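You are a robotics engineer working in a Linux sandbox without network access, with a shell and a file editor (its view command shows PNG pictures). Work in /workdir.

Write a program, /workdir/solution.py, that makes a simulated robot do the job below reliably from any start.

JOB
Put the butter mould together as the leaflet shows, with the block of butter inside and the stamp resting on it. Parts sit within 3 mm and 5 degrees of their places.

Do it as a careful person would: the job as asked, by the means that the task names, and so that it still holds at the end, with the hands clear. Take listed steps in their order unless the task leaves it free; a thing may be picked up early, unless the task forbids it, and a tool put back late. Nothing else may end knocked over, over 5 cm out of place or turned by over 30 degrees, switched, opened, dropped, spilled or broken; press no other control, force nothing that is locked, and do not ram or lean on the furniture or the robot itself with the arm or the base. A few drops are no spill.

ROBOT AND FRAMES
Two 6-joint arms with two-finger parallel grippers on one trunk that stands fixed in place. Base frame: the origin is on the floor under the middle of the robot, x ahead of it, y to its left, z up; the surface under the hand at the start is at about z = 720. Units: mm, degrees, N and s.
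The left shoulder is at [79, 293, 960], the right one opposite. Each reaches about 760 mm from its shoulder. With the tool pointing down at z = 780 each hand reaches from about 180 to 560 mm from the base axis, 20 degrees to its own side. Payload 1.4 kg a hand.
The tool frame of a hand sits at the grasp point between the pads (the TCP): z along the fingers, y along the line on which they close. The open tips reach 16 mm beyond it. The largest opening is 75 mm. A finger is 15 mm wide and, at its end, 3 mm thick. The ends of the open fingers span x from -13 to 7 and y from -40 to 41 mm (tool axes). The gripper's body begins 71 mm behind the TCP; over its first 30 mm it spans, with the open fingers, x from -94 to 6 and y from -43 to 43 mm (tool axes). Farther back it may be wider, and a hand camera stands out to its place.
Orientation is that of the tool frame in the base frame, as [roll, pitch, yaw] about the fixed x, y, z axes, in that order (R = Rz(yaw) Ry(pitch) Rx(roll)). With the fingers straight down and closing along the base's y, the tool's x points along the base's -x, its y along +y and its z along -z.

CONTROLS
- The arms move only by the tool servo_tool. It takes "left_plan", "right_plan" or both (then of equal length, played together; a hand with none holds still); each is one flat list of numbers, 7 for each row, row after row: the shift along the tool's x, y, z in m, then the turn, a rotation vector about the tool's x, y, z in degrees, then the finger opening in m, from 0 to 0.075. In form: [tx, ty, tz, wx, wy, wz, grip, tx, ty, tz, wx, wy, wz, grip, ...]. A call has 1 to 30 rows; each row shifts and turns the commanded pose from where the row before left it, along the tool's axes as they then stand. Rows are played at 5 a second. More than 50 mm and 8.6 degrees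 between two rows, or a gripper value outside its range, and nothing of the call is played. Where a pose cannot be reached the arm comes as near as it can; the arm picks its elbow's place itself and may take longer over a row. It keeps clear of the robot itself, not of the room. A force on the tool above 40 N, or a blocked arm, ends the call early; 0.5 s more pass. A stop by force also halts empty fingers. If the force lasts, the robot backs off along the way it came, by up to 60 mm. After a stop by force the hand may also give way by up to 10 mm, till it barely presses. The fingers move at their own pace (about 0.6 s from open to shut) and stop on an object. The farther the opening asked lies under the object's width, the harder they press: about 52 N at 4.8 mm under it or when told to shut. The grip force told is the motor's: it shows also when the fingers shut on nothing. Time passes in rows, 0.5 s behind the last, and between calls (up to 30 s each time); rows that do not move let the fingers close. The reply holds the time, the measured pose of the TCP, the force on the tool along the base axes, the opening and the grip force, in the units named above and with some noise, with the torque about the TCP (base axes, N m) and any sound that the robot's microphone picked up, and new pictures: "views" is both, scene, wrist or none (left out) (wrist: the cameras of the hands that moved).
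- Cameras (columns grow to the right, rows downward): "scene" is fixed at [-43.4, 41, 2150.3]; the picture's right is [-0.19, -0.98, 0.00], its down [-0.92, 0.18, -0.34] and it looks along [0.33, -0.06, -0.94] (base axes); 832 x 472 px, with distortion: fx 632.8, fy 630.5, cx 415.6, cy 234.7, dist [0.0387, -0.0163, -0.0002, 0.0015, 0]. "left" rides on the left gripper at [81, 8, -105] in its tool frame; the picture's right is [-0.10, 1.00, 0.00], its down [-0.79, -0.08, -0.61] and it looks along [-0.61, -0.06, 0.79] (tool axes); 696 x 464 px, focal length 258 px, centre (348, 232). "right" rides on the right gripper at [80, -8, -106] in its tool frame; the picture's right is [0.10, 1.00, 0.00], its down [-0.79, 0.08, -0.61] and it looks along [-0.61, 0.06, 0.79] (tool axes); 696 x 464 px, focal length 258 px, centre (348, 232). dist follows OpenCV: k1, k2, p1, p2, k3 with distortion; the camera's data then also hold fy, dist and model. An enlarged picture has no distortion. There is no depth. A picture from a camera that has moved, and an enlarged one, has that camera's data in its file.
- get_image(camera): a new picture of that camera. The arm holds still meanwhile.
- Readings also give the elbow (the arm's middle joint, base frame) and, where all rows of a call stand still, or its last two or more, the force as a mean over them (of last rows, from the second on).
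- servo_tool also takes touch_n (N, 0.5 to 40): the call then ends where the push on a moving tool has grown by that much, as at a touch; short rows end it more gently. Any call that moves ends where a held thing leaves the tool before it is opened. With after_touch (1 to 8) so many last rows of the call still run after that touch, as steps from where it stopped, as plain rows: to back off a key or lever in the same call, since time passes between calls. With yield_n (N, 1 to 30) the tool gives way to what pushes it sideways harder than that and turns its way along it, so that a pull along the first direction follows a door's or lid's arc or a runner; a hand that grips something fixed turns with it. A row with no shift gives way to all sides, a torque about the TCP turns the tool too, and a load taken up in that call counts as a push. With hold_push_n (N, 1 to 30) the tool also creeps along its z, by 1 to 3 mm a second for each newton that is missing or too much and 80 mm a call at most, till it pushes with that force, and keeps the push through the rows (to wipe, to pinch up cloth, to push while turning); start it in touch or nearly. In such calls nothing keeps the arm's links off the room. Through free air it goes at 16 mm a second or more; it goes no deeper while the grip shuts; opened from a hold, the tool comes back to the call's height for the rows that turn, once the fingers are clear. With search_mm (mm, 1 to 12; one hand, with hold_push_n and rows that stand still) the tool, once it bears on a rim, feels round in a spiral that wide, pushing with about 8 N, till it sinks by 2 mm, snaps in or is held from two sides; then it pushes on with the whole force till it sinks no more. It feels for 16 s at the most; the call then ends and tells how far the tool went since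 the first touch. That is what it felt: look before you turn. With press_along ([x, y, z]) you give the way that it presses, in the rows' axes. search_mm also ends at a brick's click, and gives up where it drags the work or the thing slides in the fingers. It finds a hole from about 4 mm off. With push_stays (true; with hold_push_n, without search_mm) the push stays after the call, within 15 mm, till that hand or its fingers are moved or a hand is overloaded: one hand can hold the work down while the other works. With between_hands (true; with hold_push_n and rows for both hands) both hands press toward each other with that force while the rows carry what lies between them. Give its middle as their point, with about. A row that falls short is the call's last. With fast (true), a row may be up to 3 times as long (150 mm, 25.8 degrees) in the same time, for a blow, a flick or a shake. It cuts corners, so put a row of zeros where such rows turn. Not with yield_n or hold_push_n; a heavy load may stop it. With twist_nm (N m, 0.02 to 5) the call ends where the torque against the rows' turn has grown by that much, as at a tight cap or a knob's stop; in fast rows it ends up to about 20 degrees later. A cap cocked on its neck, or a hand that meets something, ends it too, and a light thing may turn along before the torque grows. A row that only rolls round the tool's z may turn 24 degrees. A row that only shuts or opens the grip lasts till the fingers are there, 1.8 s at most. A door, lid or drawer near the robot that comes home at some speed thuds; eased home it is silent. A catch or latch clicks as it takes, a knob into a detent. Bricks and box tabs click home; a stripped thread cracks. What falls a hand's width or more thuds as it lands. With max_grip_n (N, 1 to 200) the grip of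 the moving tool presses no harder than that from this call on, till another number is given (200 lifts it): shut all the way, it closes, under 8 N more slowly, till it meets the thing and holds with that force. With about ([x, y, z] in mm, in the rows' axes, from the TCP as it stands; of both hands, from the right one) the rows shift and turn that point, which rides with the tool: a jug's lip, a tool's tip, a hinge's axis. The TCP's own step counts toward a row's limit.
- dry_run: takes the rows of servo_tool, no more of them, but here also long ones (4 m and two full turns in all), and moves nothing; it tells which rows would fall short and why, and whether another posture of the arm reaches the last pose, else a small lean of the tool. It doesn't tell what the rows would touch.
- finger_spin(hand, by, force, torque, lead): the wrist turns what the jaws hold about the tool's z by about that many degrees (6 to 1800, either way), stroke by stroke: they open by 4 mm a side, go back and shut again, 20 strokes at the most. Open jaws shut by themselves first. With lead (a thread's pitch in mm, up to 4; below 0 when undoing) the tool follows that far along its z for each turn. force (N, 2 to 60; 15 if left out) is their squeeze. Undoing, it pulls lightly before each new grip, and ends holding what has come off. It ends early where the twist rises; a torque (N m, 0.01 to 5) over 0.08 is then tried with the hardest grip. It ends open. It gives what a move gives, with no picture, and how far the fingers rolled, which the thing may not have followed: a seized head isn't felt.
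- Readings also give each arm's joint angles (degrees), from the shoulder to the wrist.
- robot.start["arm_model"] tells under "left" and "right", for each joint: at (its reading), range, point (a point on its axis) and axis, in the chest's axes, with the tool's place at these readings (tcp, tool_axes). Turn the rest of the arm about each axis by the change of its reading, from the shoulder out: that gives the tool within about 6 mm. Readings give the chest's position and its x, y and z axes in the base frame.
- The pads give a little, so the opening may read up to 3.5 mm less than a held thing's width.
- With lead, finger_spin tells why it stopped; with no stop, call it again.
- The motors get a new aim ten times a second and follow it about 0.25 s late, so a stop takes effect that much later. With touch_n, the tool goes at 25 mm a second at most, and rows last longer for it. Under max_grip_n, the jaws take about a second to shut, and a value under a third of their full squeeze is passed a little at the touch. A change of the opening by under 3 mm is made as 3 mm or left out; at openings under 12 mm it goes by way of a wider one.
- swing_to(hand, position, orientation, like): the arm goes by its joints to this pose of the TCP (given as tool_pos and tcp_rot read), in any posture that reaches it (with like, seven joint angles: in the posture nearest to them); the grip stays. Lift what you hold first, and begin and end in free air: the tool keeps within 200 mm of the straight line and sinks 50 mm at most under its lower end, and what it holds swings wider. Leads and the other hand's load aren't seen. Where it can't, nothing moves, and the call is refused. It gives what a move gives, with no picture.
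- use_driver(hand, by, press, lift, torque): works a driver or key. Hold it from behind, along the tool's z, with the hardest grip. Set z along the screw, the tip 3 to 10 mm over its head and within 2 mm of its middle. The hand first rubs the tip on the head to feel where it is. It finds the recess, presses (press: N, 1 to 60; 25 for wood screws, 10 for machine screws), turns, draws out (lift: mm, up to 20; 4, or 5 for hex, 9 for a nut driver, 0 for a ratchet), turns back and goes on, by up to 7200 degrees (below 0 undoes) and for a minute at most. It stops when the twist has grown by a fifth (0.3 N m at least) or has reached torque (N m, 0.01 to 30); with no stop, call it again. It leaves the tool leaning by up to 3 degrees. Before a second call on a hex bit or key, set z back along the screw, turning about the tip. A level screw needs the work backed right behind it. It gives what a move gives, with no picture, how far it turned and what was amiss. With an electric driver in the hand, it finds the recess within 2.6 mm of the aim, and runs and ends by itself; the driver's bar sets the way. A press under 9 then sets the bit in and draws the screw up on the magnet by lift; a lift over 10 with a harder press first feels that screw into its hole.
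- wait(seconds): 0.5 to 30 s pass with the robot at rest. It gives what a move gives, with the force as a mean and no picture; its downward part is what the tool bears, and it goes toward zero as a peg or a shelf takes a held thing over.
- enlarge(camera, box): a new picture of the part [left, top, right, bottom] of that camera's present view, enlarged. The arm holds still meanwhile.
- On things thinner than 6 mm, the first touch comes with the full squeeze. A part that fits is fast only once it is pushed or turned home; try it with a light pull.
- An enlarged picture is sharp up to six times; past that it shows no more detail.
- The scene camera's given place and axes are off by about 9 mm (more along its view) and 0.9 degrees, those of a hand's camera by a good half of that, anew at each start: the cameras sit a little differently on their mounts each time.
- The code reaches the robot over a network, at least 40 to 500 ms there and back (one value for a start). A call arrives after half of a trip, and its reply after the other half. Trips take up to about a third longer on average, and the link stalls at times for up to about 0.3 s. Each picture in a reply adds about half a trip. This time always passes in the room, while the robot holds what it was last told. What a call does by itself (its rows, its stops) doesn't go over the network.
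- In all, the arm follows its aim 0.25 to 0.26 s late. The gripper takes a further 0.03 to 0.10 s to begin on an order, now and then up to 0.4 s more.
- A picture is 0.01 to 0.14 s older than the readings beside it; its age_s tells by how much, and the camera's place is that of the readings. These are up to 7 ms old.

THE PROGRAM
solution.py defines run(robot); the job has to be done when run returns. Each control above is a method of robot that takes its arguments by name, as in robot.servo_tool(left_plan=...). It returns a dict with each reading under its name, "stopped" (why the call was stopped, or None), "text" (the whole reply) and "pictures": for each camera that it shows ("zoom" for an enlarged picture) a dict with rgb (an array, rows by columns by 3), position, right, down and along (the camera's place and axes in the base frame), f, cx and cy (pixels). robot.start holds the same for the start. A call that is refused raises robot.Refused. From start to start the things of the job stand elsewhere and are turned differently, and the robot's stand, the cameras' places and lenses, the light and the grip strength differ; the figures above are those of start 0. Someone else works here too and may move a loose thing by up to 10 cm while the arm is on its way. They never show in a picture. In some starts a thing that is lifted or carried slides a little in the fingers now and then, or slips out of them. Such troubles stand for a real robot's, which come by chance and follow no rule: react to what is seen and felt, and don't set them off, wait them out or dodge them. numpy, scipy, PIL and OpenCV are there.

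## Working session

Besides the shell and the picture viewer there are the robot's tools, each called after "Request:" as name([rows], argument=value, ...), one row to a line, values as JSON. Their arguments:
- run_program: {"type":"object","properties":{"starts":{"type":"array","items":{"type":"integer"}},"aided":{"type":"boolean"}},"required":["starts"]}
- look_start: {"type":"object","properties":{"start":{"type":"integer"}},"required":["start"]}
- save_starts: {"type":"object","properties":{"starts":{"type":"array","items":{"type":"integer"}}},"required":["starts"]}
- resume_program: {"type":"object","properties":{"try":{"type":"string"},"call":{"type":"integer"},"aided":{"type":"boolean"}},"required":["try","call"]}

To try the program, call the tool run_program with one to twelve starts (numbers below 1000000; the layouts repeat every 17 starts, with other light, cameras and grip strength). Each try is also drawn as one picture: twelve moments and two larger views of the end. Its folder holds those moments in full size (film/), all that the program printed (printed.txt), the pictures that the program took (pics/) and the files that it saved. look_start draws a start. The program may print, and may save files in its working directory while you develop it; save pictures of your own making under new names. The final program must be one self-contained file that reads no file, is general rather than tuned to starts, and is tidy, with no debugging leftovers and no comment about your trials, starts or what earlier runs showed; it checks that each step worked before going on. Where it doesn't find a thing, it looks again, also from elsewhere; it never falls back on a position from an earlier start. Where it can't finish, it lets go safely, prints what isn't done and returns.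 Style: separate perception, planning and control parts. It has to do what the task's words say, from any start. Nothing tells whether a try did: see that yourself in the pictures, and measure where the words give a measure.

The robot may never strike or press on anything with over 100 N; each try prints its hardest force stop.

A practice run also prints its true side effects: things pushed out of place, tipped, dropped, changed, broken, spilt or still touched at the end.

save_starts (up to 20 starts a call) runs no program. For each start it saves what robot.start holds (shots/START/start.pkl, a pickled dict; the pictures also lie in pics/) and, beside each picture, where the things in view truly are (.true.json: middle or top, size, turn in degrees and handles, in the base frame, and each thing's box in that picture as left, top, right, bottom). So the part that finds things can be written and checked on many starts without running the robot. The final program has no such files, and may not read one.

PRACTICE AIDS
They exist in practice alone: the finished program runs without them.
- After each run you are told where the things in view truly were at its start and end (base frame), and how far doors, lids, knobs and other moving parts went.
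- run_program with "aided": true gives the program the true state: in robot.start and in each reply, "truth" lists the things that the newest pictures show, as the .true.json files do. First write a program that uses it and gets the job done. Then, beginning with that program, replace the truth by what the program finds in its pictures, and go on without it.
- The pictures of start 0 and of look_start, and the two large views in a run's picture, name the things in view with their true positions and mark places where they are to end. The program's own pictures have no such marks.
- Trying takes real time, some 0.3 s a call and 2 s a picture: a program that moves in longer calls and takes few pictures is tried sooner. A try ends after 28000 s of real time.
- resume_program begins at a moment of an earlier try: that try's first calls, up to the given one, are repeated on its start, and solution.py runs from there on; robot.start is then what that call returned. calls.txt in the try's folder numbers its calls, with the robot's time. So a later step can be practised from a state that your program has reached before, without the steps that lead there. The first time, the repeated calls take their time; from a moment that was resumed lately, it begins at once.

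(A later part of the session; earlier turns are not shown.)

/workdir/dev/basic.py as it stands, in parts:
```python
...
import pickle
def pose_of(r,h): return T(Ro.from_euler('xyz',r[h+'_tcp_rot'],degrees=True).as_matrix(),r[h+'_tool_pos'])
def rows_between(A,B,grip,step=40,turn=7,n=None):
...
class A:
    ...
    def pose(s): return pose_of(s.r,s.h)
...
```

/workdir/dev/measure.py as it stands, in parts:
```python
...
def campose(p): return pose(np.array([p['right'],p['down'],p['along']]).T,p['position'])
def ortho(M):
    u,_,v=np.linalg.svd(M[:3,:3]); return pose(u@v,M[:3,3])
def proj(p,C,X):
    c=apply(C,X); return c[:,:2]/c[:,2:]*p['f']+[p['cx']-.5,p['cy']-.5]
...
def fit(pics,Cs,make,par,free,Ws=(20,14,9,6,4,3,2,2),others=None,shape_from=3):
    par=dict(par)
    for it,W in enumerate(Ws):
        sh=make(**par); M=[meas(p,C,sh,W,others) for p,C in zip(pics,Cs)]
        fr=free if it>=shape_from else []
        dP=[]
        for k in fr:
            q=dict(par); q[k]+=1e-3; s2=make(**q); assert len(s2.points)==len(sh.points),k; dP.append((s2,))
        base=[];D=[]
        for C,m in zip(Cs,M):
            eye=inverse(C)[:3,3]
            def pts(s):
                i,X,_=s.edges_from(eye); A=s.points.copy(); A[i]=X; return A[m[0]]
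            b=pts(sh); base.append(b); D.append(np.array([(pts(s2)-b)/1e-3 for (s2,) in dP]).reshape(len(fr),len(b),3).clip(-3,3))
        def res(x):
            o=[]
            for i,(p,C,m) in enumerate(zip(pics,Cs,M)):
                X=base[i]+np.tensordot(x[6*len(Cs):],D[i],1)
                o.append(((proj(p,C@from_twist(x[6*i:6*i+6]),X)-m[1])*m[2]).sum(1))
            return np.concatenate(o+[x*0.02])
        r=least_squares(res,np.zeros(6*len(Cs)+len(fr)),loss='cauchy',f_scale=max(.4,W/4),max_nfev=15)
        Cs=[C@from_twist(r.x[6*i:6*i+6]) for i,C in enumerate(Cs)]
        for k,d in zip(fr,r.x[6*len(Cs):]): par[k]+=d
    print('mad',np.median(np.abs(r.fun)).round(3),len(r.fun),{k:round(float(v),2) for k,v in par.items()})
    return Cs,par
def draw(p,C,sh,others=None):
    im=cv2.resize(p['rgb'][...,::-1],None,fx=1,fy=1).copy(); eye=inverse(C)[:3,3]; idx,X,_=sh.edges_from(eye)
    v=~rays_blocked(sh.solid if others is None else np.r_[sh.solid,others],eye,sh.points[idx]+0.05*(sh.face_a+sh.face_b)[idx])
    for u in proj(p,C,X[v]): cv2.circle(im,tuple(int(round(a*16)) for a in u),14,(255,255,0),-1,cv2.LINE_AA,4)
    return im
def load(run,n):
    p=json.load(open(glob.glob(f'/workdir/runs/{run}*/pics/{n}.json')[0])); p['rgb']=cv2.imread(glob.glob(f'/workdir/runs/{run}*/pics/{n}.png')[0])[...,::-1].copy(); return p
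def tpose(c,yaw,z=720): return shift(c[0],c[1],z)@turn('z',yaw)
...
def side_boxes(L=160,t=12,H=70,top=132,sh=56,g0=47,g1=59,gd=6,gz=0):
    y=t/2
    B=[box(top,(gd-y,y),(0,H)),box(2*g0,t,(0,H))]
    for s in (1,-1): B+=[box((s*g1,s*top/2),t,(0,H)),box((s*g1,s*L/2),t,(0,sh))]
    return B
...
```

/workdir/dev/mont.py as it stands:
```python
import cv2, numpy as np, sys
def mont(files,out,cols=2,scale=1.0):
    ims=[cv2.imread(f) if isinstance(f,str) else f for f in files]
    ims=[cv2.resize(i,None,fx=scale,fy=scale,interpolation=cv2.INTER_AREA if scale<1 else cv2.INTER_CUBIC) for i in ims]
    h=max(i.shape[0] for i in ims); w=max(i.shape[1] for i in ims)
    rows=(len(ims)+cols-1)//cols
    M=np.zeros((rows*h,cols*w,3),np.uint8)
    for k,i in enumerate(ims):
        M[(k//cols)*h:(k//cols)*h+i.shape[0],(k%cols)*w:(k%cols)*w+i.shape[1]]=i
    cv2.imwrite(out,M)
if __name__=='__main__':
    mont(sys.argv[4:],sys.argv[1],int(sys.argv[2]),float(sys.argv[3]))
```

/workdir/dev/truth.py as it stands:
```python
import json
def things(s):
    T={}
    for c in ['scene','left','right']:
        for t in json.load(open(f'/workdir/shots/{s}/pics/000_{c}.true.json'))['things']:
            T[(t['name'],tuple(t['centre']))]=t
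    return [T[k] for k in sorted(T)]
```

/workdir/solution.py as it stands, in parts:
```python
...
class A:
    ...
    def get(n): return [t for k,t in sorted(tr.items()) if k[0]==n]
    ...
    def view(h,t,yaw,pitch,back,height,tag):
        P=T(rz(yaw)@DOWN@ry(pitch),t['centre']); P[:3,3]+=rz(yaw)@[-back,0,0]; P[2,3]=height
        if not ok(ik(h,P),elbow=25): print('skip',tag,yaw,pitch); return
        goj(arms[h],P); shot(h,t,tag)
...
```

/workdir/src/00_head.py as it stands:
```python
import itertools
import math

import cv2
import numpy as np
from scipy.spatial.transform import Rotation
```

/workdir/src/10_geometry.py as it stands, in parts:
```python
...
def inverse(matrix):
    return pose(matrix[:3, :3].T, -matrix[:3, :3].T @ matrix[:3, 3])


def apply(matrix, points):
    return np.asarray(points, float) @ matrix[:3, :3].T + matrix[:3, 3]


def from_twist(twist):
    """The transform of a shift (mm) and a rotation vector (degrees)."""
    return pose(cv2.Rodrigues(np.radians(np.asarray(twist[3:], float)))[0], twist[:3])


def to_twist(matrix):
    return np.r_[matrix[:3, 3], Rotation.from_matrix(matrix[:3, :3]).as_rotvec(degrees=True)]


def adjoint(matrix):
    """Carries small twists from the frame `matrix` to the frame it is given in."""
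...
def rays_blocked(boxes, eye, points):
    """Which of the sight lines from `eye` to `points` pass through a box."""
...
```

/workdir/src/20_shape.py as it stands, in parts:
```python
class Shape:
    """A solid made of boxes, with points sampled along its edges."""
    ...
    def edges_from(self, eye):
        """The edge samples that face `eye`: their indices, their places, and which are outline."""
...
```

View /workdir/dev/m1.png

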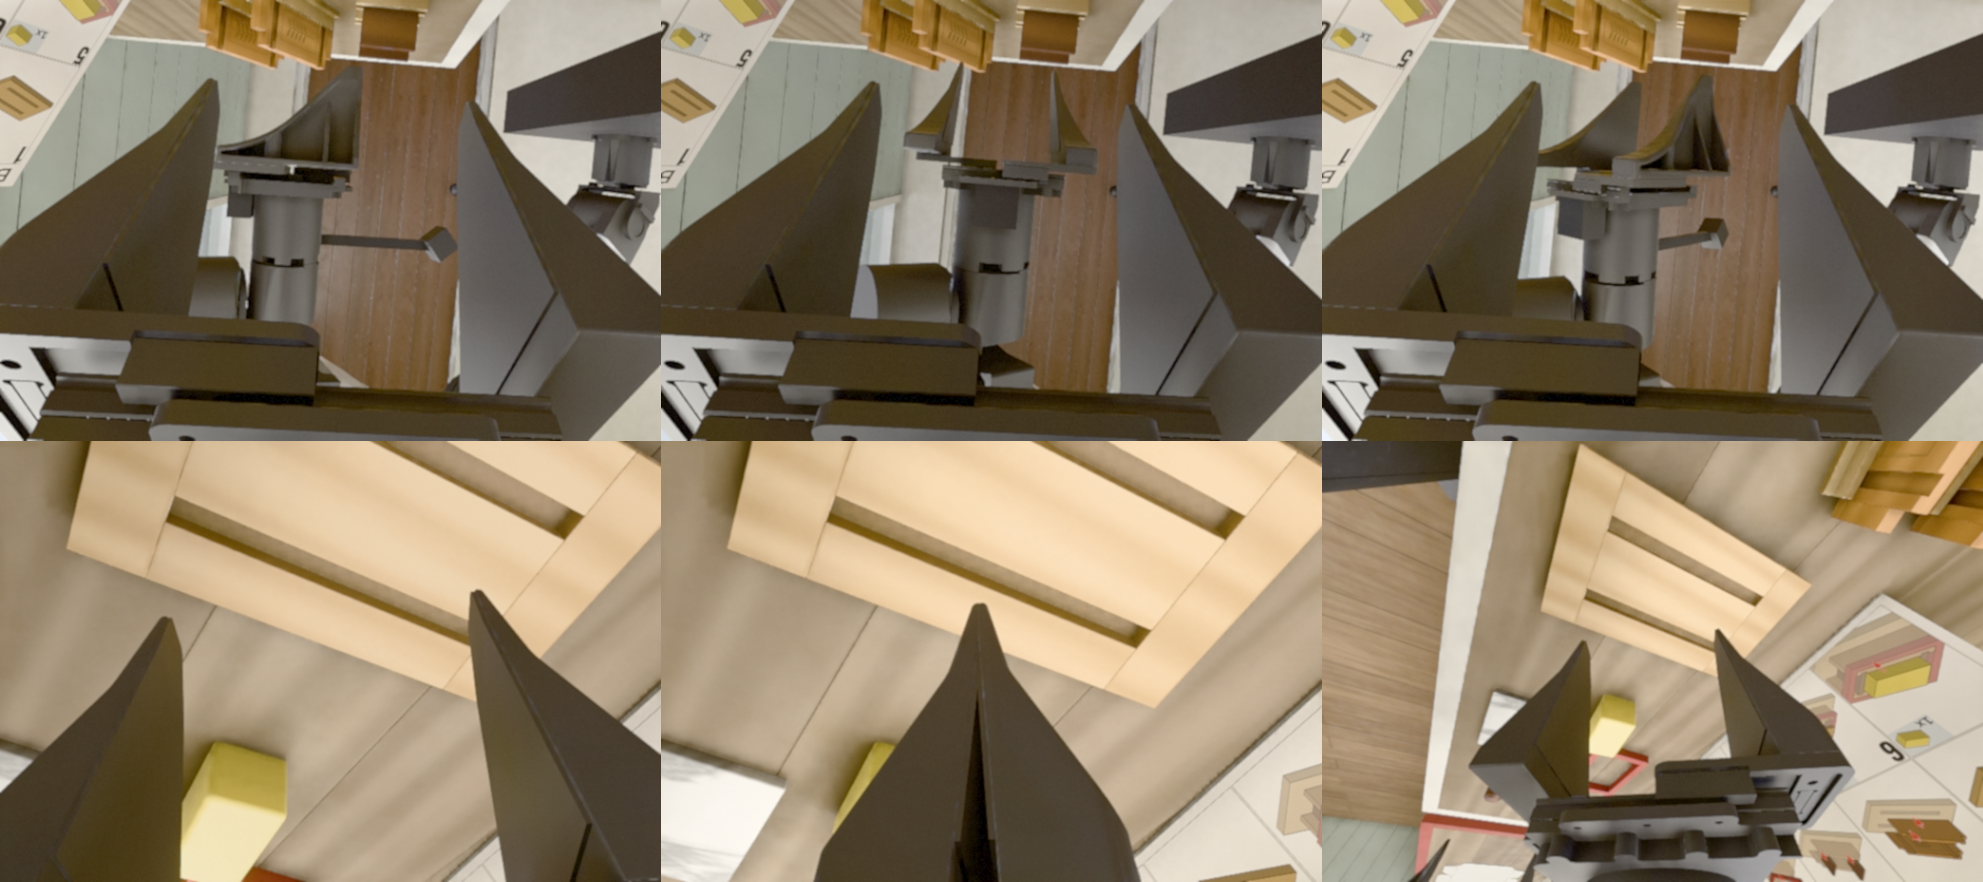

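```bash
cd /workdir/dev; python3 - <<'E'
from measure import *
from mont import mont
S=pickle.load(open(glob.glob('../runs/007*/shots.pkl')[0],'rb'))
def rpose(r,h): return pose(Rotation.from_euler('xyz',r[h+'_tcp_rot'],degrees=True).as_matrix(),r[h+'_tool_pos'])
ims=[]
for i,ax,val,rng in ((9,0,-38,(-140,130)),(9,0,0,(-140,130)),(10,1,-10,(-110,110))):
    p=S[i]['zoom']; C=inverse(ortho(campose(p)))@rpose(S[i]['other'],'left'); print(inverse(C)[:3,3])
    u,z=np.meshgrid(np.arange(rng[0],rng[1],.4),np.arange(-220,30,.4)); X=np.zeros(u.shape+(3,)); X[...,ax]=u; X[...,1-ax]=val; X[...,2]=z
    g=proj(p,C,X.reshape(-1,3)).reshape(u.shape+(2,)).astype(np.float32)
    im=cv2.remap((255*(p['rgb'][...,::-1]/255.)**.6).astype('uint8'),g[...,0],g[...,1],cv2.INTER_CUBIC)
    for a in range(-140,140,20):
        x=int((a-rng[0])/.4); cv2.line(im,(x,0),(x,999),(0,255,255) if a==0 else (200,200,0),1); cv2.putText(im,str(a),(x+1,12),0,.38,(0,0,255))
    for a in range(-220,30,20):
        y=int((a+220)/.4); cv2.line(im,(0,y),(999,y),(0,255,255) if a==0 else (200,200,0),1); cv2.putText(im,str(a),(1,y-2),0,.38,(0,0,255))
    ims.append(im)
mont(ims,'m1.png',3,1)
E
```

```text
[ -16.6  -395.54  -46.22]
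[ -16.6  -395.54  -46.22]
[-393.88   -1.32  -59.2 ]
```

View /workdir/dev/m1.png

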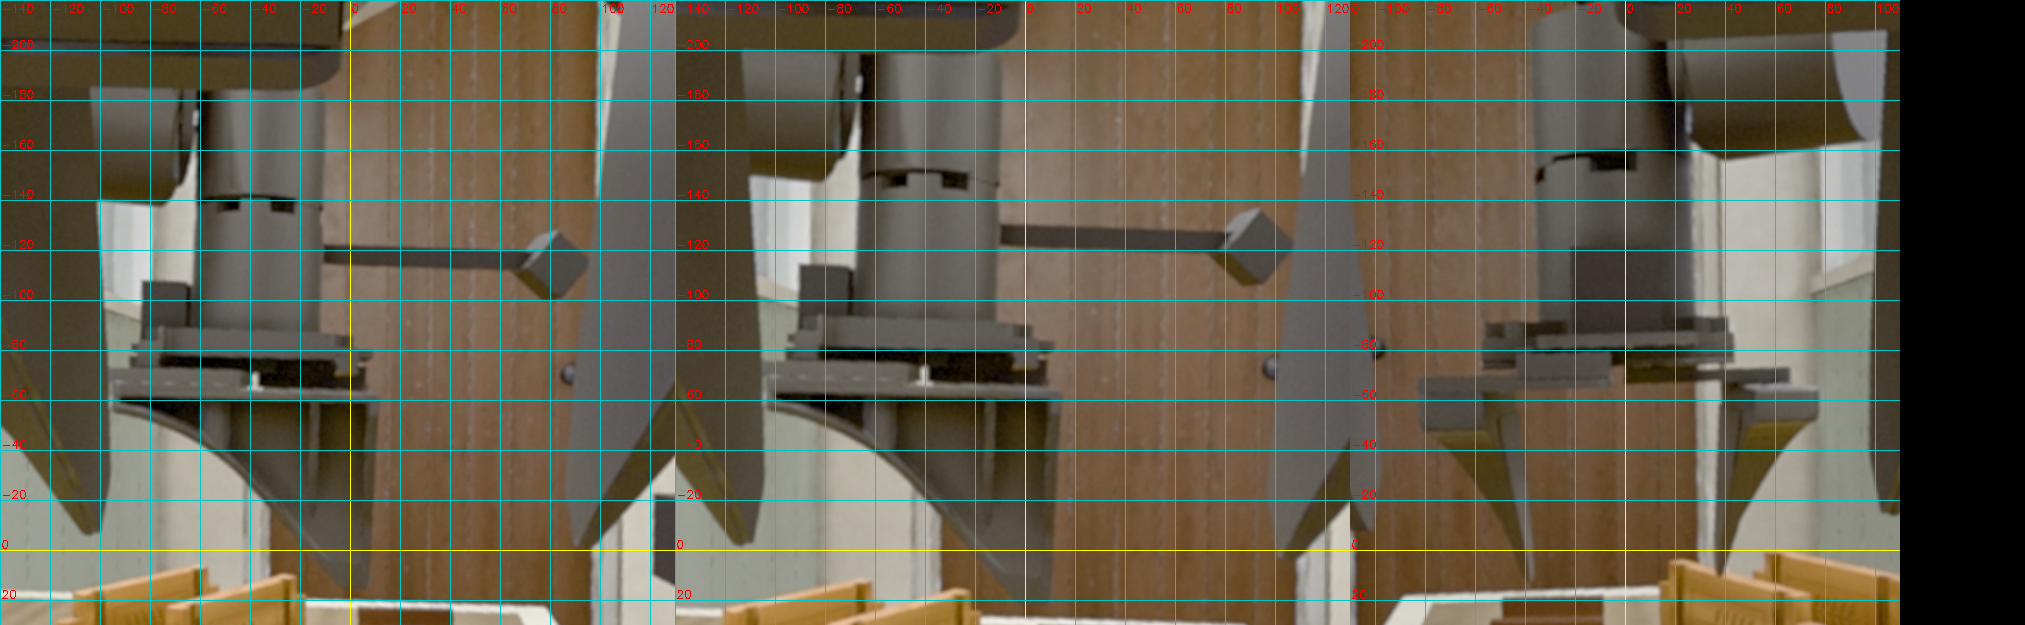

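```bash
cd /workdir
cat > src/30_fit.py <<'E'
class Link:
    """An uncertain transform. Chains of links place the cameras and the parts."""

    def __init__(self, value):
        self.value, self.slots = value, None

    def matrix(self):
        return self.value

    def basis(self):
        """The twist, in the link's own frame, for a unit change of each parameter."""
        return np.eye(6)

    def moved(self, value, change):
        return value @ from_twist(change)


def chain_pose(chain):
    return functools.reduce(np.matmul, (link.matrix() for link in chain))


class Belief:
    """The joint uncertainty of all links (an error-state Kalman filter)."""

    def __init__(self):
        self.links, self.covariance = [], np.zeros((0, 0))

    def add(self, link, spread):
        link.slots = slice(6 * len(self.links), 6 * len(self.links) + 6)
        self.links.append(link)
        self.covariance = np.pad(self.covariance, (0, 6))
        self.loosen(link, spread)
        return link

    def loosen(self, link, spread):
        self.covariance[link.slots, link.slots] += np.diag(np.square(spread))

    def reset(self, link, value, spread):
        link.value = value
        self.covariance[link.slots, :] = self.covariance[:, link.slots] = 0
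        self.loosen(link, spread)

    def save(self):
        return [link.value for link in self.links], self.covariance.copy()

    def restore(self, saved, change=None):
        self.covariance = saved[1].copy()
        for link, value in zip(self.links, saved[0]):
            link.value = value if change is None else link.moved(value, change[link.slots])

    def jacobian(self, chain):
        """How the end of a chain twists (robot's frame) with every parameter."""
        result, frame = np.zeros((6, len(self.covariance))), np.eye(4)
        for link in chain:
            frame = frame @ link.matrix()
            result[:, link.slots] += adjoint(frame) @ link.basis()
        return result

    def spread(self, chain, other):
        """The standard deviations of one chain's end against another's, in its own frame."""
        relative = adjoint(inverse(chain_pose(chain))) @ (self.jacobian(chain) - self.jacobian(other))
        return np.sqrt(np.diag(relative @ self.covariance @ relative.T))


class Body:
    """A shape at the end of a chain of links."""

    def __init__(self, name, shape, link):
        self.name, self.shape, self.link, self.parent = name, shape, link, None

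    @property
    def chain(self):
        return (self.parent.chain if self.parent else []) + [self.link]

    @property
    def pose(self):
        return chain_pose(self.chain)


class View:
    """An undistorted picture, taken by the camera at the end of a chain."""

    def __init__(self, picture, chain):
        self.chain, rgb = chain, np.ascontiguousarray(picture["rgb"])
        self.focal = np.array([picture["f"], picture.get("fy", picture["f"])], float)
        self.centre = np.array([picture["cx"], picture["cy"]], float) - 0.5
        if np.any(picture.get("dist", 0)):
            matrix = np.vstack([np.c_[np.diag(self.focal), self.centre], (0, 0, 1)])
            rgb = cv2.undistort(rgb, matrix, np.array(picture["dist"], float))
        self.size = np.array(rgb.shape[1::-1])
        self.image = cv2.GaussianBlur(rgb.astype(np.float32), (0, 0), 0.7)

    @property
    def pose(self):
        return chain_pose(self.chain)

    def pixels(self, in_camera):
        return in_camera[..., :2] / np.maximum(in_camera[..., 2:], 1) * self.focal + self.centre

    def project(self, points):
        return self.pixels(apply(inverse(self.pose), points))

    def shows(self, pixels, margin=0):
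        return ((pixels >= margin) & (pixels <= self.size - 1 - margin)).all(axis=-1)

    def on_plane(self, pixels, height):
        camera = self.pose
        rays = np.c_[(pixels - self.centre) / self.focal, np.ones(len(pixels))] @ camera[:3, :3].T
        return camera[:3, 3] + rays * ((height - camera[2, 3]) / np.minimum(rays[:, 2:], -1e-3))

    def colours(self, pixels):
        pixels = pixels.astype(np.float32)
        return cv2.remap(self.image, pixels[..., 0], pixels[..., 1], cv2.INTER_LINEAR, borderMode=cv2.BORDER_REPLICATE)


def hidden(points, eye, solids):
    """Which points are behind one of the solids, each a pose and its boxes."""
    result = np.zeros(len(points), bool)
    for frame, boxes in solids:
        local = inverse(frame)
        ends, start = apply(local, points), apply(local, eye)
        hull = np.array([[boxes[:, 0].min(axis=0), boxes[:, 1].max(axis=0)]])
        suspects = np.flatnonzero(~result & rays_blocked(hull, start, ends))
        if len(suspects):
            result[suspects] = rays_blocked(boxes, start, ends[suspects])
    return result


class EdgeSamples:
    """The visible edge points of some bodies, and how they move across their edges in a picture."""

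    def __init__(self, belief, view, bodies, solids):
        camera, camera_jacobian = view.pose, belief.jacobian(view.chain)
        parts = [self._of_body(view, camera, body, solids, belief.jacobian(body.chain) - camera_jacobian)
                 for body in bodies]
        self.owner = np.concatenate([np.full(len(part[0]), i) for i, part in enumerate(parts)])
        self.pixel, self.normal, self.jacobian, self.outline, self.noise = map(np.concatenate, zip(*parts))

    @staticmethod
    def _of_body(view, camera, body, solids, twist_jacobian):
        shape, frame, eye = body.shape, body.pose, camera[:3, 3]
        to_camera = inverse(camera) @ frame
        index, points, outline = shape.edges_from(apply(inverse(frame), eye))
        outward = (shape.face_a + shape.face_b)[index]
        keep = view.shows(view.pixels(apply(to_camera, points)), 3) & (outline | (shape.radius == 0))
        keep[keep] = ~hidden(apply(frame, (shape.points[index] + 0.05 * outward)[keep]), eye, solids)
        index, points, outline, outward = index[keep], points[keep], outline[keep], outward[keep]
        seen = apply(to_camera, points)
        pixel = view.pixels(seen)
        tangent = view.pixels(apply(to_camera, points + 0.1 * shape.along[index])) - pixel
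        normal = tangent[:, ::-1] * (1, -1) / (np.linalg.norm(tangent, axis=1, keepdims=True) + 1e-9)
        beside = view.pixels(apply(to_camera, points + 0.1 * outward)) - pixel
        normal *= np.where((beside * normal).sum(1) < 0, -1, 1)[:, None]
        slope = normal * view.focal / seen[:, 2:]
        gradient = np.c_[slope, -(slope * seen[:, :2]).sum(1) / seen[:, 2]]
        by_twist = np.c_[gradient, np.radians(np.cross(seen, gradient))]
        # The samples of one edge share its error, so each counts for less the more there are.
        shared = 0.15 ** 2 + ((0.08 + 0.1 * shape.radius) * view.focal[0] / seen[:, 2]) ** 2
        noise = 0.4 ** 2 + shared * np.bincount(shape.edge[index], minlength=1)[shape.edge[index]]
        return pixel, normal, by_twist @ adjoint(inverse(camera)) @ twist_jacobian, outline, noise

    def peaks(self, view, reach, step):
        """Strengths and exact offsets of the picture's edges on a line across each sample."""
        offsets = step * np.arange(-math.ceil(reach / step) - 2, math.ceil(reach / step) + 3)
        line = self.pixel[:, None] + offsets[None, :, None] * self.normal[:, None]
        tangent = self.normal[:, None, ::-1] * (1, -1)
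        profile = sum(view.colours(line + t * tangent) for t in (-1.5, 0, 1.5)) / 3
        contrast = np.linalg.norm(profile[:, 2:] - profile[:, :-2], axis=2) / (2 * step)
        contrast /= 25 + profile[:, 1:-1].mean(axis=2)
        before, here, after = contrast[:, :-2], contrast[:, 1:-1], contrast[:, 2:]
        is_peak = (here > before) & (here >= after) & view.shows(line[:, 2:-2], 1)
        strength = is_peak * np.clip((here - 0.015) / 0.06, 0, 1)
        exact = offsets[2:-2] + is_peak * step * 0.5 * (before - after) / np.minimum(before - 2 * here + after, -1e-9)
        return strength.astype(np.float32), exact.astype(np.float32)


def search_edges(samples, view, root, rng):
    """Tries many shifts that the belief allows and lets each slide to the nearest edges; gives the best."""
    left, scale, right = np.linalg.svd(samples.jacobian @ root, full_matrices=False)
    count = len(samples.pixel)
    rank = int(np.clip((scale > 0.3 * math.sqrt(count)).sum(), 1, 12))
    motion = (left[:, :rank] * scale[:rank]).astype(np.float32)
    typical = np.percentile(np.linalg.norm(motion, axis=1), 70)
    strength, exact = samples.peaks(view, np.clip(3 * typical + 4, 6, 150), 1.0)
    strength *= np.where(samples.outline, 1.0, 0.6)[:, None].astype(np.float32)
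    middle, rows = strength.shape[1] // 2, np.arange(count)
    products = (motion[:, :, None] * motion[:, None, :]).reshape(count, -1)
    guesses = rng.normal(size=(int(np.clip(60 * typical, 40, 900)), rank)).astype(np.float32)
    guesses[0] = 0
    evidence = min(0.3, 60 / count)
    for width in np.geomspace(max(1.2, 0.3 * typical), 1.2, 5):
        kernel = np.exp(-0.5 * (np.arange(-math.ceil(3 * width), math.ceil(3 * width) + 1) / width) ** 2)[None]
        mass, moment = (cv2.filter2D(a, -1, kernel, borderType=cv2.BORDER_CONSTANT) for a in (strength, strength * exact))
        target, trust = moment / np.maximum(mass, 1e-4), mass / (mass + 0.3)
        for _ in range(3):
            cells = np.clip(np.rint(guesses @ motion.T).astype(int) + middle, 0, 2 * middle)
            weights = trust[rows, cells] * (evidence / width ** 2)
            normal = (weights @ products).reshape(-1, rank, rank) + np.eye(rank)
            guesses = np.linalg.solve(normal, ((weights * target[rows, cells]) @ motion)[..., None])[..., 0].astype(np.float32)
        cells = np.clip(np.rint(guesses @ motion.T).astype(int) + middle, 0, 2 * middle)
        score = 2 * evidence * trust[rows, cells].sum(axis=1) - 0.5 * (guesses ** 2).sum(axis=1)
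        guesses = guesses[np.argsort(-score)[:max(20, len(guesses) // 2)]]
    return guesses[0] @ right[:rank]


def fit_edges(belief, view, bodies, solids, rng):
    """Updates the belief so that the bodies' edges lie on the picture's.

    Returns, for each body, the share of its visible edges that the picture bears out, and their number of samples.
    """
    prior = belief.save()
    values, vectors = np.linalg.eigh(belief.covariance)
    root = vectors * np.sqrt(np.maximum(values, 0))
    change = np.zeros(len(root))
    for stage, reach in enumerate((None, 5, 3, 2, 1.5)):
        samples = EdgeSamples(belief, view, bodies, solids())
        if len(samples.pixel) < 12:
            belief.restore(prior)
            return [(0.0, 0)] * len(bodies)
        if reach is None:
            change = search_edges(samples, view, root, rng)
        else:
            strength, exact = samples.peaks(view, reach, 0.5)
            best = (strength * np.exp(-0.5 * (exact / (0.6 * reach)) ** 2)).argmax(axis=1)
            strength, offset = (a[np.arange(len(best)), best] for a in (strength, exact))
            motion, step = samples.jacobian @ root, np.zeros(len(root))
            for _ in range(3):
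                miss = offset - motion @ step
                weights = strength / samples.noise / (1 + (miss / (0.3 * reach)) ** 2) ** 2
                information = (motion.T * weights) @ motion + np.eye(len(root))
                step = np.linalg.solve(information, motion.T @ (weights * offset) - change)
            change = change + step
        belief.restore(prior, root @ change)
    belief.covariance = root @ np.linalg.solve(information, root.T)
    borne_out = (strength > 0.15) & (np.abs(offset - motion @ step) < 1.0)
    counts = np.where(samples.outline, 1.0, 0.3 + 0.7 * borne_out)
    owned = [samples.owner == i for i in range(len(bodies))]
    return [(borne_out[own].sum() / max(counts[own].sum(), 1), int(own.sum())) for own in owned]


E
sed -i '1i import functools' src/00_head.py
cat > dev/meas1.py <<'E'
from measure import *
exec(open('/workdir/src/30_fit.py').read())
from mont import mont
import time
S=pickle.load(open(glob.glob('../runs/006*/shots.pkl')[0],'rb'))
S2=pickle.load(open(glob.glob('../runs/007*/shots.pkl')[0],'rb'))
rng=np.random.default_rng(0)
def init(p,Tm,sh):
    b=Belief(); cam=b.add(Link(ortho(campose(p))),[1e-3]*6); body=Body('x',sh,b.add(Link(Tm),[7,7,5,1.5,1.5,1.5])); v=View(p,[cam]); t=time.time()
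    r=fit_edges(b,v,[body],lambda:[(body.pose,sh.solid)],rng); print(r,round(time.time()-t,2),to_twist(inverse(Tm)@body.pose))
    return inverse(v.pose)@body.pose
def rack_boxes(L=130,Wd=124,f=8,H=24,c=40,g=7,r=7,rl=130):
    return [box(L,Wd,(0,f))]+[box(rl,(s*c+t*g,s*c+t*(g+r)),(0,H)) for s in(1,-1) for t in (1,-1)]
def mk_long(flip=1,t=12,top=132,sh=56,g0=47,g1=59,gd=6,g=7,r=7,f=8,rl=129.5):
    B=rack_boxes(g=g,r=r,f=f,rl=rl)
    for s in (1,-1): B+=[np.sort(b*[1,flip,1],axis=0)+[0,40*s,8.2] for b in side_boxes(t=t,top=top,sh=sh,g0=g0,g1=g1,gd=gd)]
    return Shape(B,0,spacing=4.13)
def mk_short(g=6,r=7,f=8,rl=79.5,w=64,t=10):
    return Shape(rack_boxes(L=80,Wd=104,c=30,g=g,r=r,f=f,rl=rl)+[box(w,(30*s-t/2,30*s+t/2),(8.2,68)) for s in (1,-1)],0,spacing=3.13)
def mk_stamp(L=91,Wd=52,H=10): return Shape([box(L,Wd,(0,H))],0,extras=[box(30,30,(10,58))],spacing=3.13)
ims=[]
def job(pics,Ts,mk,par,free):
    Cs=[init(p,t,mk(**par)) for p,t in zip(pics,Ts)]
    Cs,par=fit(pics,Cs,mk,par,free,Ws=(6,5,4,3,3,2,2),shape_from=0)
    ims.extend(draw(p,C,mk(**par)) for p,C in list(zip(pics,Cs))[:3])
    return Cs
if __name__=='__main__':
    job([load('003','007_zoom')]+[S[i]['zoom'] for i in range(4)],[tpose((443,58),149)]+[tpose((434,125),-170)]*4,mk_base,dict(sl=162,a=27,b=40,d=12),['sl','a','b','d'])
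    job([load('003','008_zoom')]+[S[i]['zoom'] for i in (12,13,14)],[tpose((344,-379),-69)]+[tpose((562,-239),94)]*3,mk_hoop,dict(l=134,w=80),['l','w'])
    job([load('003','006_zoom')]+[S[i]['zoom'] for i in range(4,9)],[tpose((649,304),-77)]+[tpose((505,350),-62)]*5,mk_long,dict(t=12,top=132,sh=56,g0=47,g1=59,gd=6,g=7,r=7),['t','top','sh','g0','g1','gd','g','r'])
    job([S[i]['zoom'] for i in range(9,12)],[tpose((358,300),0)]*3,mk_short,dict(g=6,r=7,rl=79.5),['g','r','rl'])
    mont(ims,'m1.png',3,0.75)
E
cd dev; sed -i 's/assert len(s2.points)==len(sh.points),k; dP.append((s2,))/s2=s2 if len(s2.points)==len(sh.points) else sh; dP.append((s2,))/' measure.py; python3 meas1.py
```

```text
[(np.float64(0.8942585708384965), 550)] 0.16 [ -5.14   0.07 -17.17  -0.42  -0.39   1.53]
[(np.float64(0.8533554266777132), 423)] 0.15 [ 5.74  2.63 -1.69  0.68 -1.72  1.71]
[(np.float64(0.883084577114428), 365)] 0.12 [ 2.85  1.44  0.02  0.76 -1.56  1.8 ]
[(np.float64(0.8423493044822256), 503)] 0.17 [ 5.92  0.01 -3.42  0.26 -2.92  1.29]
[(np.float64(0.8630019937339789), 426)] 0.14 [ 0.38 -0.43 -1.23  0.75 -2.37  1.97]
mad 0.135 2202 {'sl': 161.2, 'a': 26.97, 'b': 39.89, 'd': 12.0}
[(np.float64(0.8370165745856354), 362)] 0.1 [  6.95  11.18 -13.95   0.16   1.23   1.52]
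[(np.float64(0.796743239313754), 360)] 0.11 [ 2.21  6.15 -5.33  1.5  -1.19  1.99]
[(np.float64(0.9090909090909091), 369)] 0.1 [-1.83  3.64 -3.89  1.56 -1.33  2.02]
[(np.float64(0.9488399762046401), 339)] 0.1 [-3.54  7.8  -0.71  1.25 -1.26  1.54]
mad 0.178 1394 {'l': 134.56, 'w': 80.58}
[(np.float64(0.7738006832021387), 786)] 0.25 [ -1.9   -0.9  -15.34   0.32  -0.01   1.36]
[(np.float64(0.7477119668451045), 689)] 0.26 [ 3.5  -2.17 -2.97 -1.77 -1.1   1.89]
[(np.float64(0.7578621756315517), 717)] 0.28 [ 3.55 -1.64 -0.07 -1.99 -0.77  2.22]
[(np.float64(0.8181991970942458), 591)] 0.23 [ 2.55 -6.1  -2.55 -1.94 -0.38  1.82]
[(np.float64(0.8279053822420295), 666)] 0.25 [ 0.34  0.42 -1.22 -1.53 -1.    2.27]
[(np.float64(0.7738196693369694), 712)] 0.26 [ 3.47 -2.49 -3.51 -1.76 -0.78  2.  ]
mad 0.275 3904 {'t': 11.86, 'top': 131.59, 'sh': 53.89, 'g0': 46.5, 'g1': 57.45, 'gd': 4.94, 'g': 7.09, 'r': 6.7}
[(np.float64(0.7991647684130601), 566)] 0.19 [-1.4  -5.66 -2.03 -1.51  0.99  1.84]
[(np.float64(0.7479983143699958), 546)] 0.15 [ 0.16 -1.99 -1.88 -1.31  1.64  2.72]
[(np.float64(0.7142857142857142), 434)] 0.13 [-4.91 -4.28 -3.08 -1.26  1.52  1.66]
mad 0.389 1551 {'g': 5.99, 'r': 6.73, 'rl': 80.14}
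```

View /workdir/dev/m1.png

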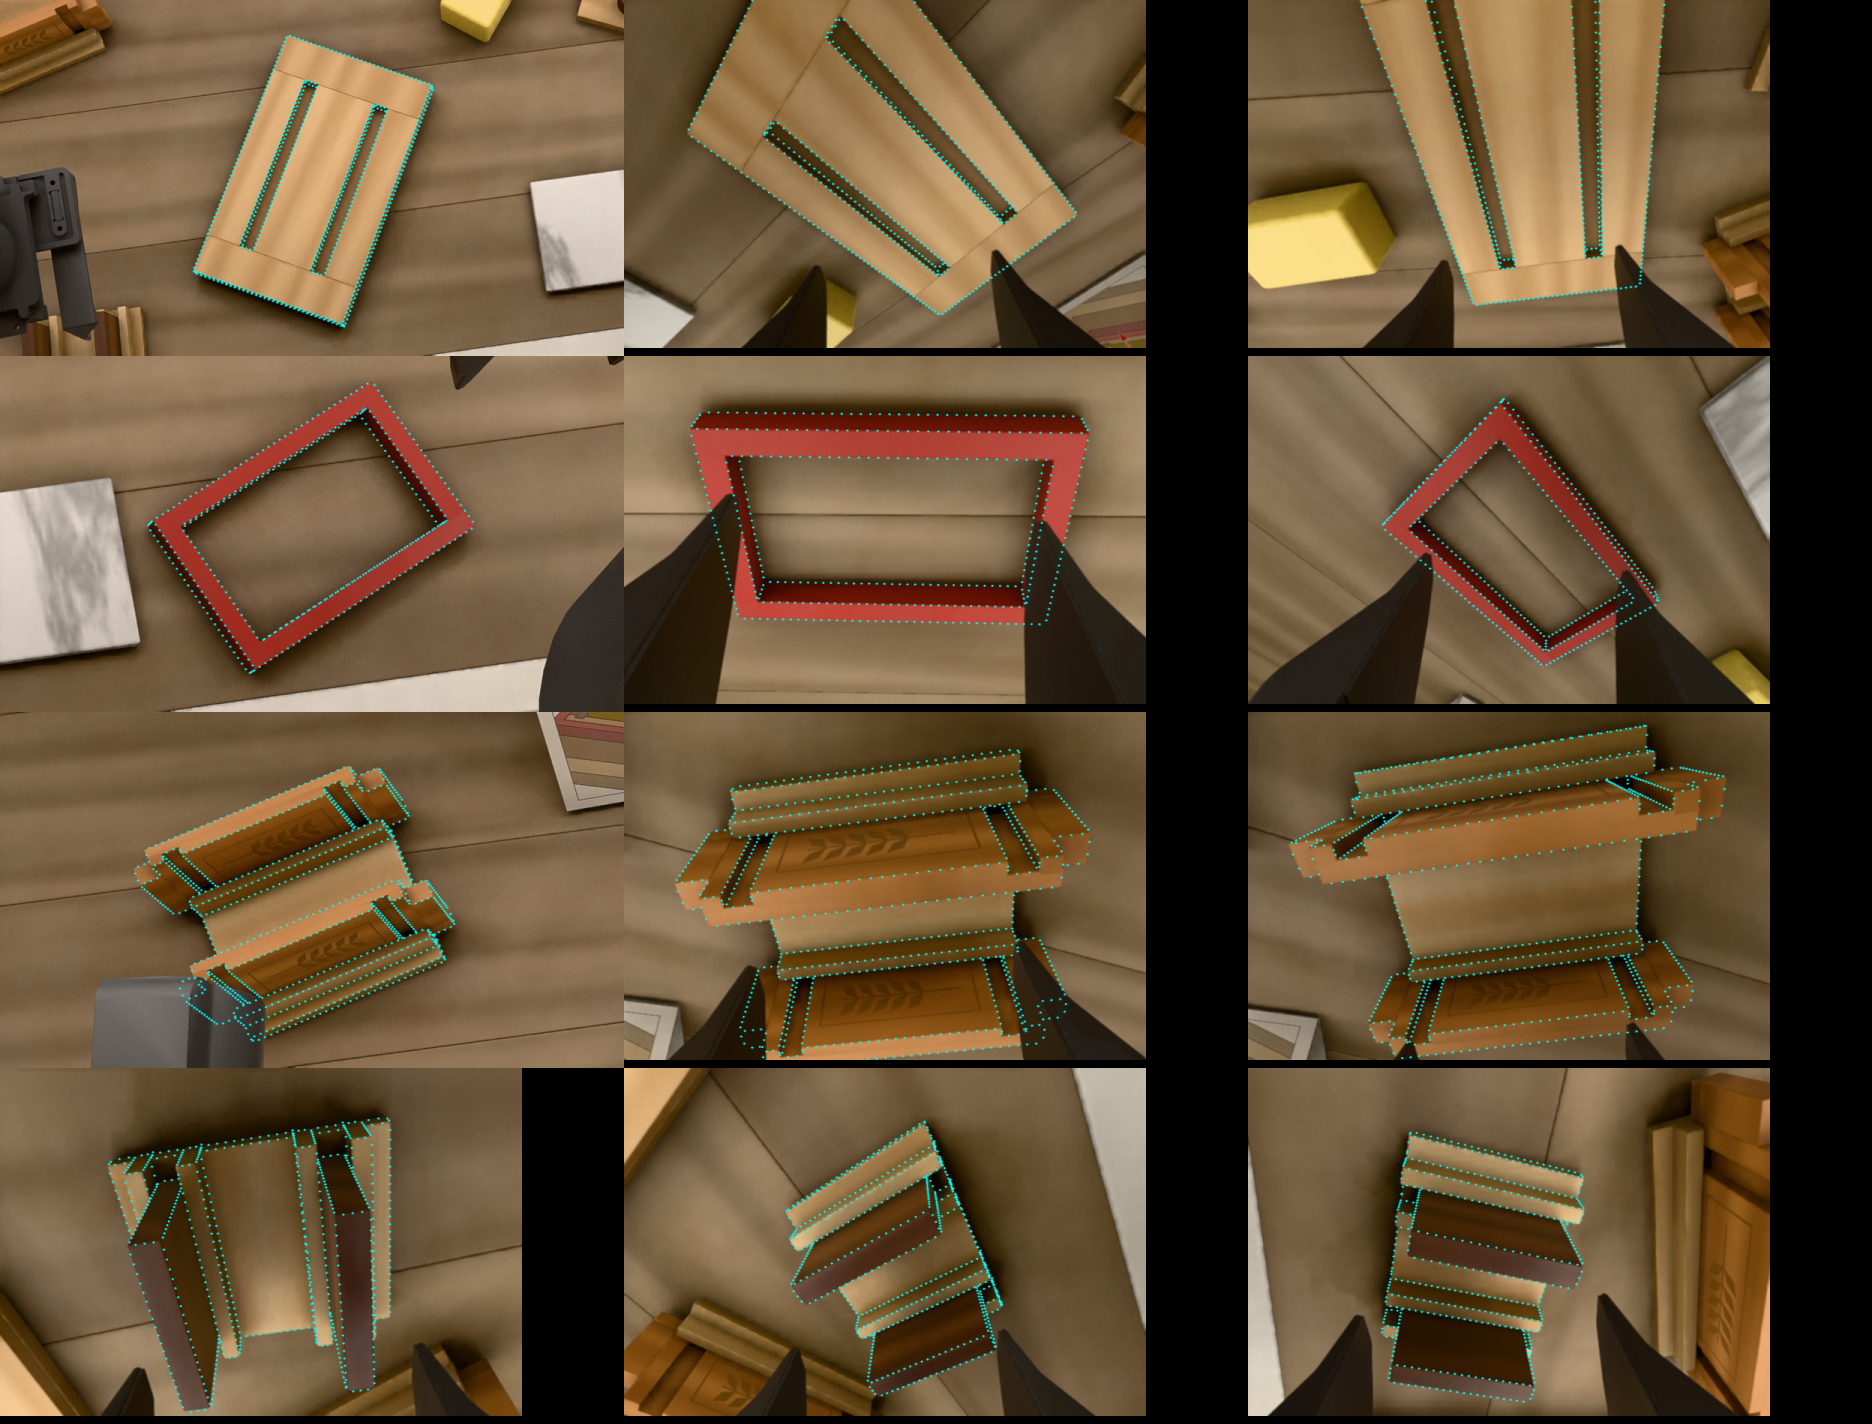

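```bash
cd /workdir
cd dev && python3 - <<'E'
from measure import *
exec(open('/workdir/src/30_fit.py').read())
from mont import mont
from truth import things
ims=[]
for s in range(17):
    d=pickle.load(open(f'../shots/{s}/start.pkl','rb')); p=d['pictures']['scene']; v=View(p,[Link(ortho(campose(p)))])
    k=3.; y,x=np.meshgrid(np.arange(620,-820,-k),np.arange(1050,80,-k)); X=np.stack([x,y,x*0+720],-1)
    im=v.colours(v.project(X)).astype('uint8')[...,::-1].copy()
    px=lambda P:(int((620-P[1])/k),int((1050-P[0])/k))
    for sy,c in ((300,(255,255,0)),(-300,(255,0,255))): cv2.circle(im,px((60,sy)),int(480/k),c,1)
    for t in things(s):
        c=apply(tpose(t['centre'],t['yaw']),np.array([[1,1,0],[1,-1,0],[-1,-1,0],[-1,1,0]])*t['size']/2); cv2.polylines(im,[np.array([px(a) for a in c])],True,(0,255,0),1)
    cv2.putText(im,str(s),(5,25),0,.9,(0,255,255),2); ims.append(im)
mont(ims,'m1.png',4,1)
E
```

```text
(no output)
```

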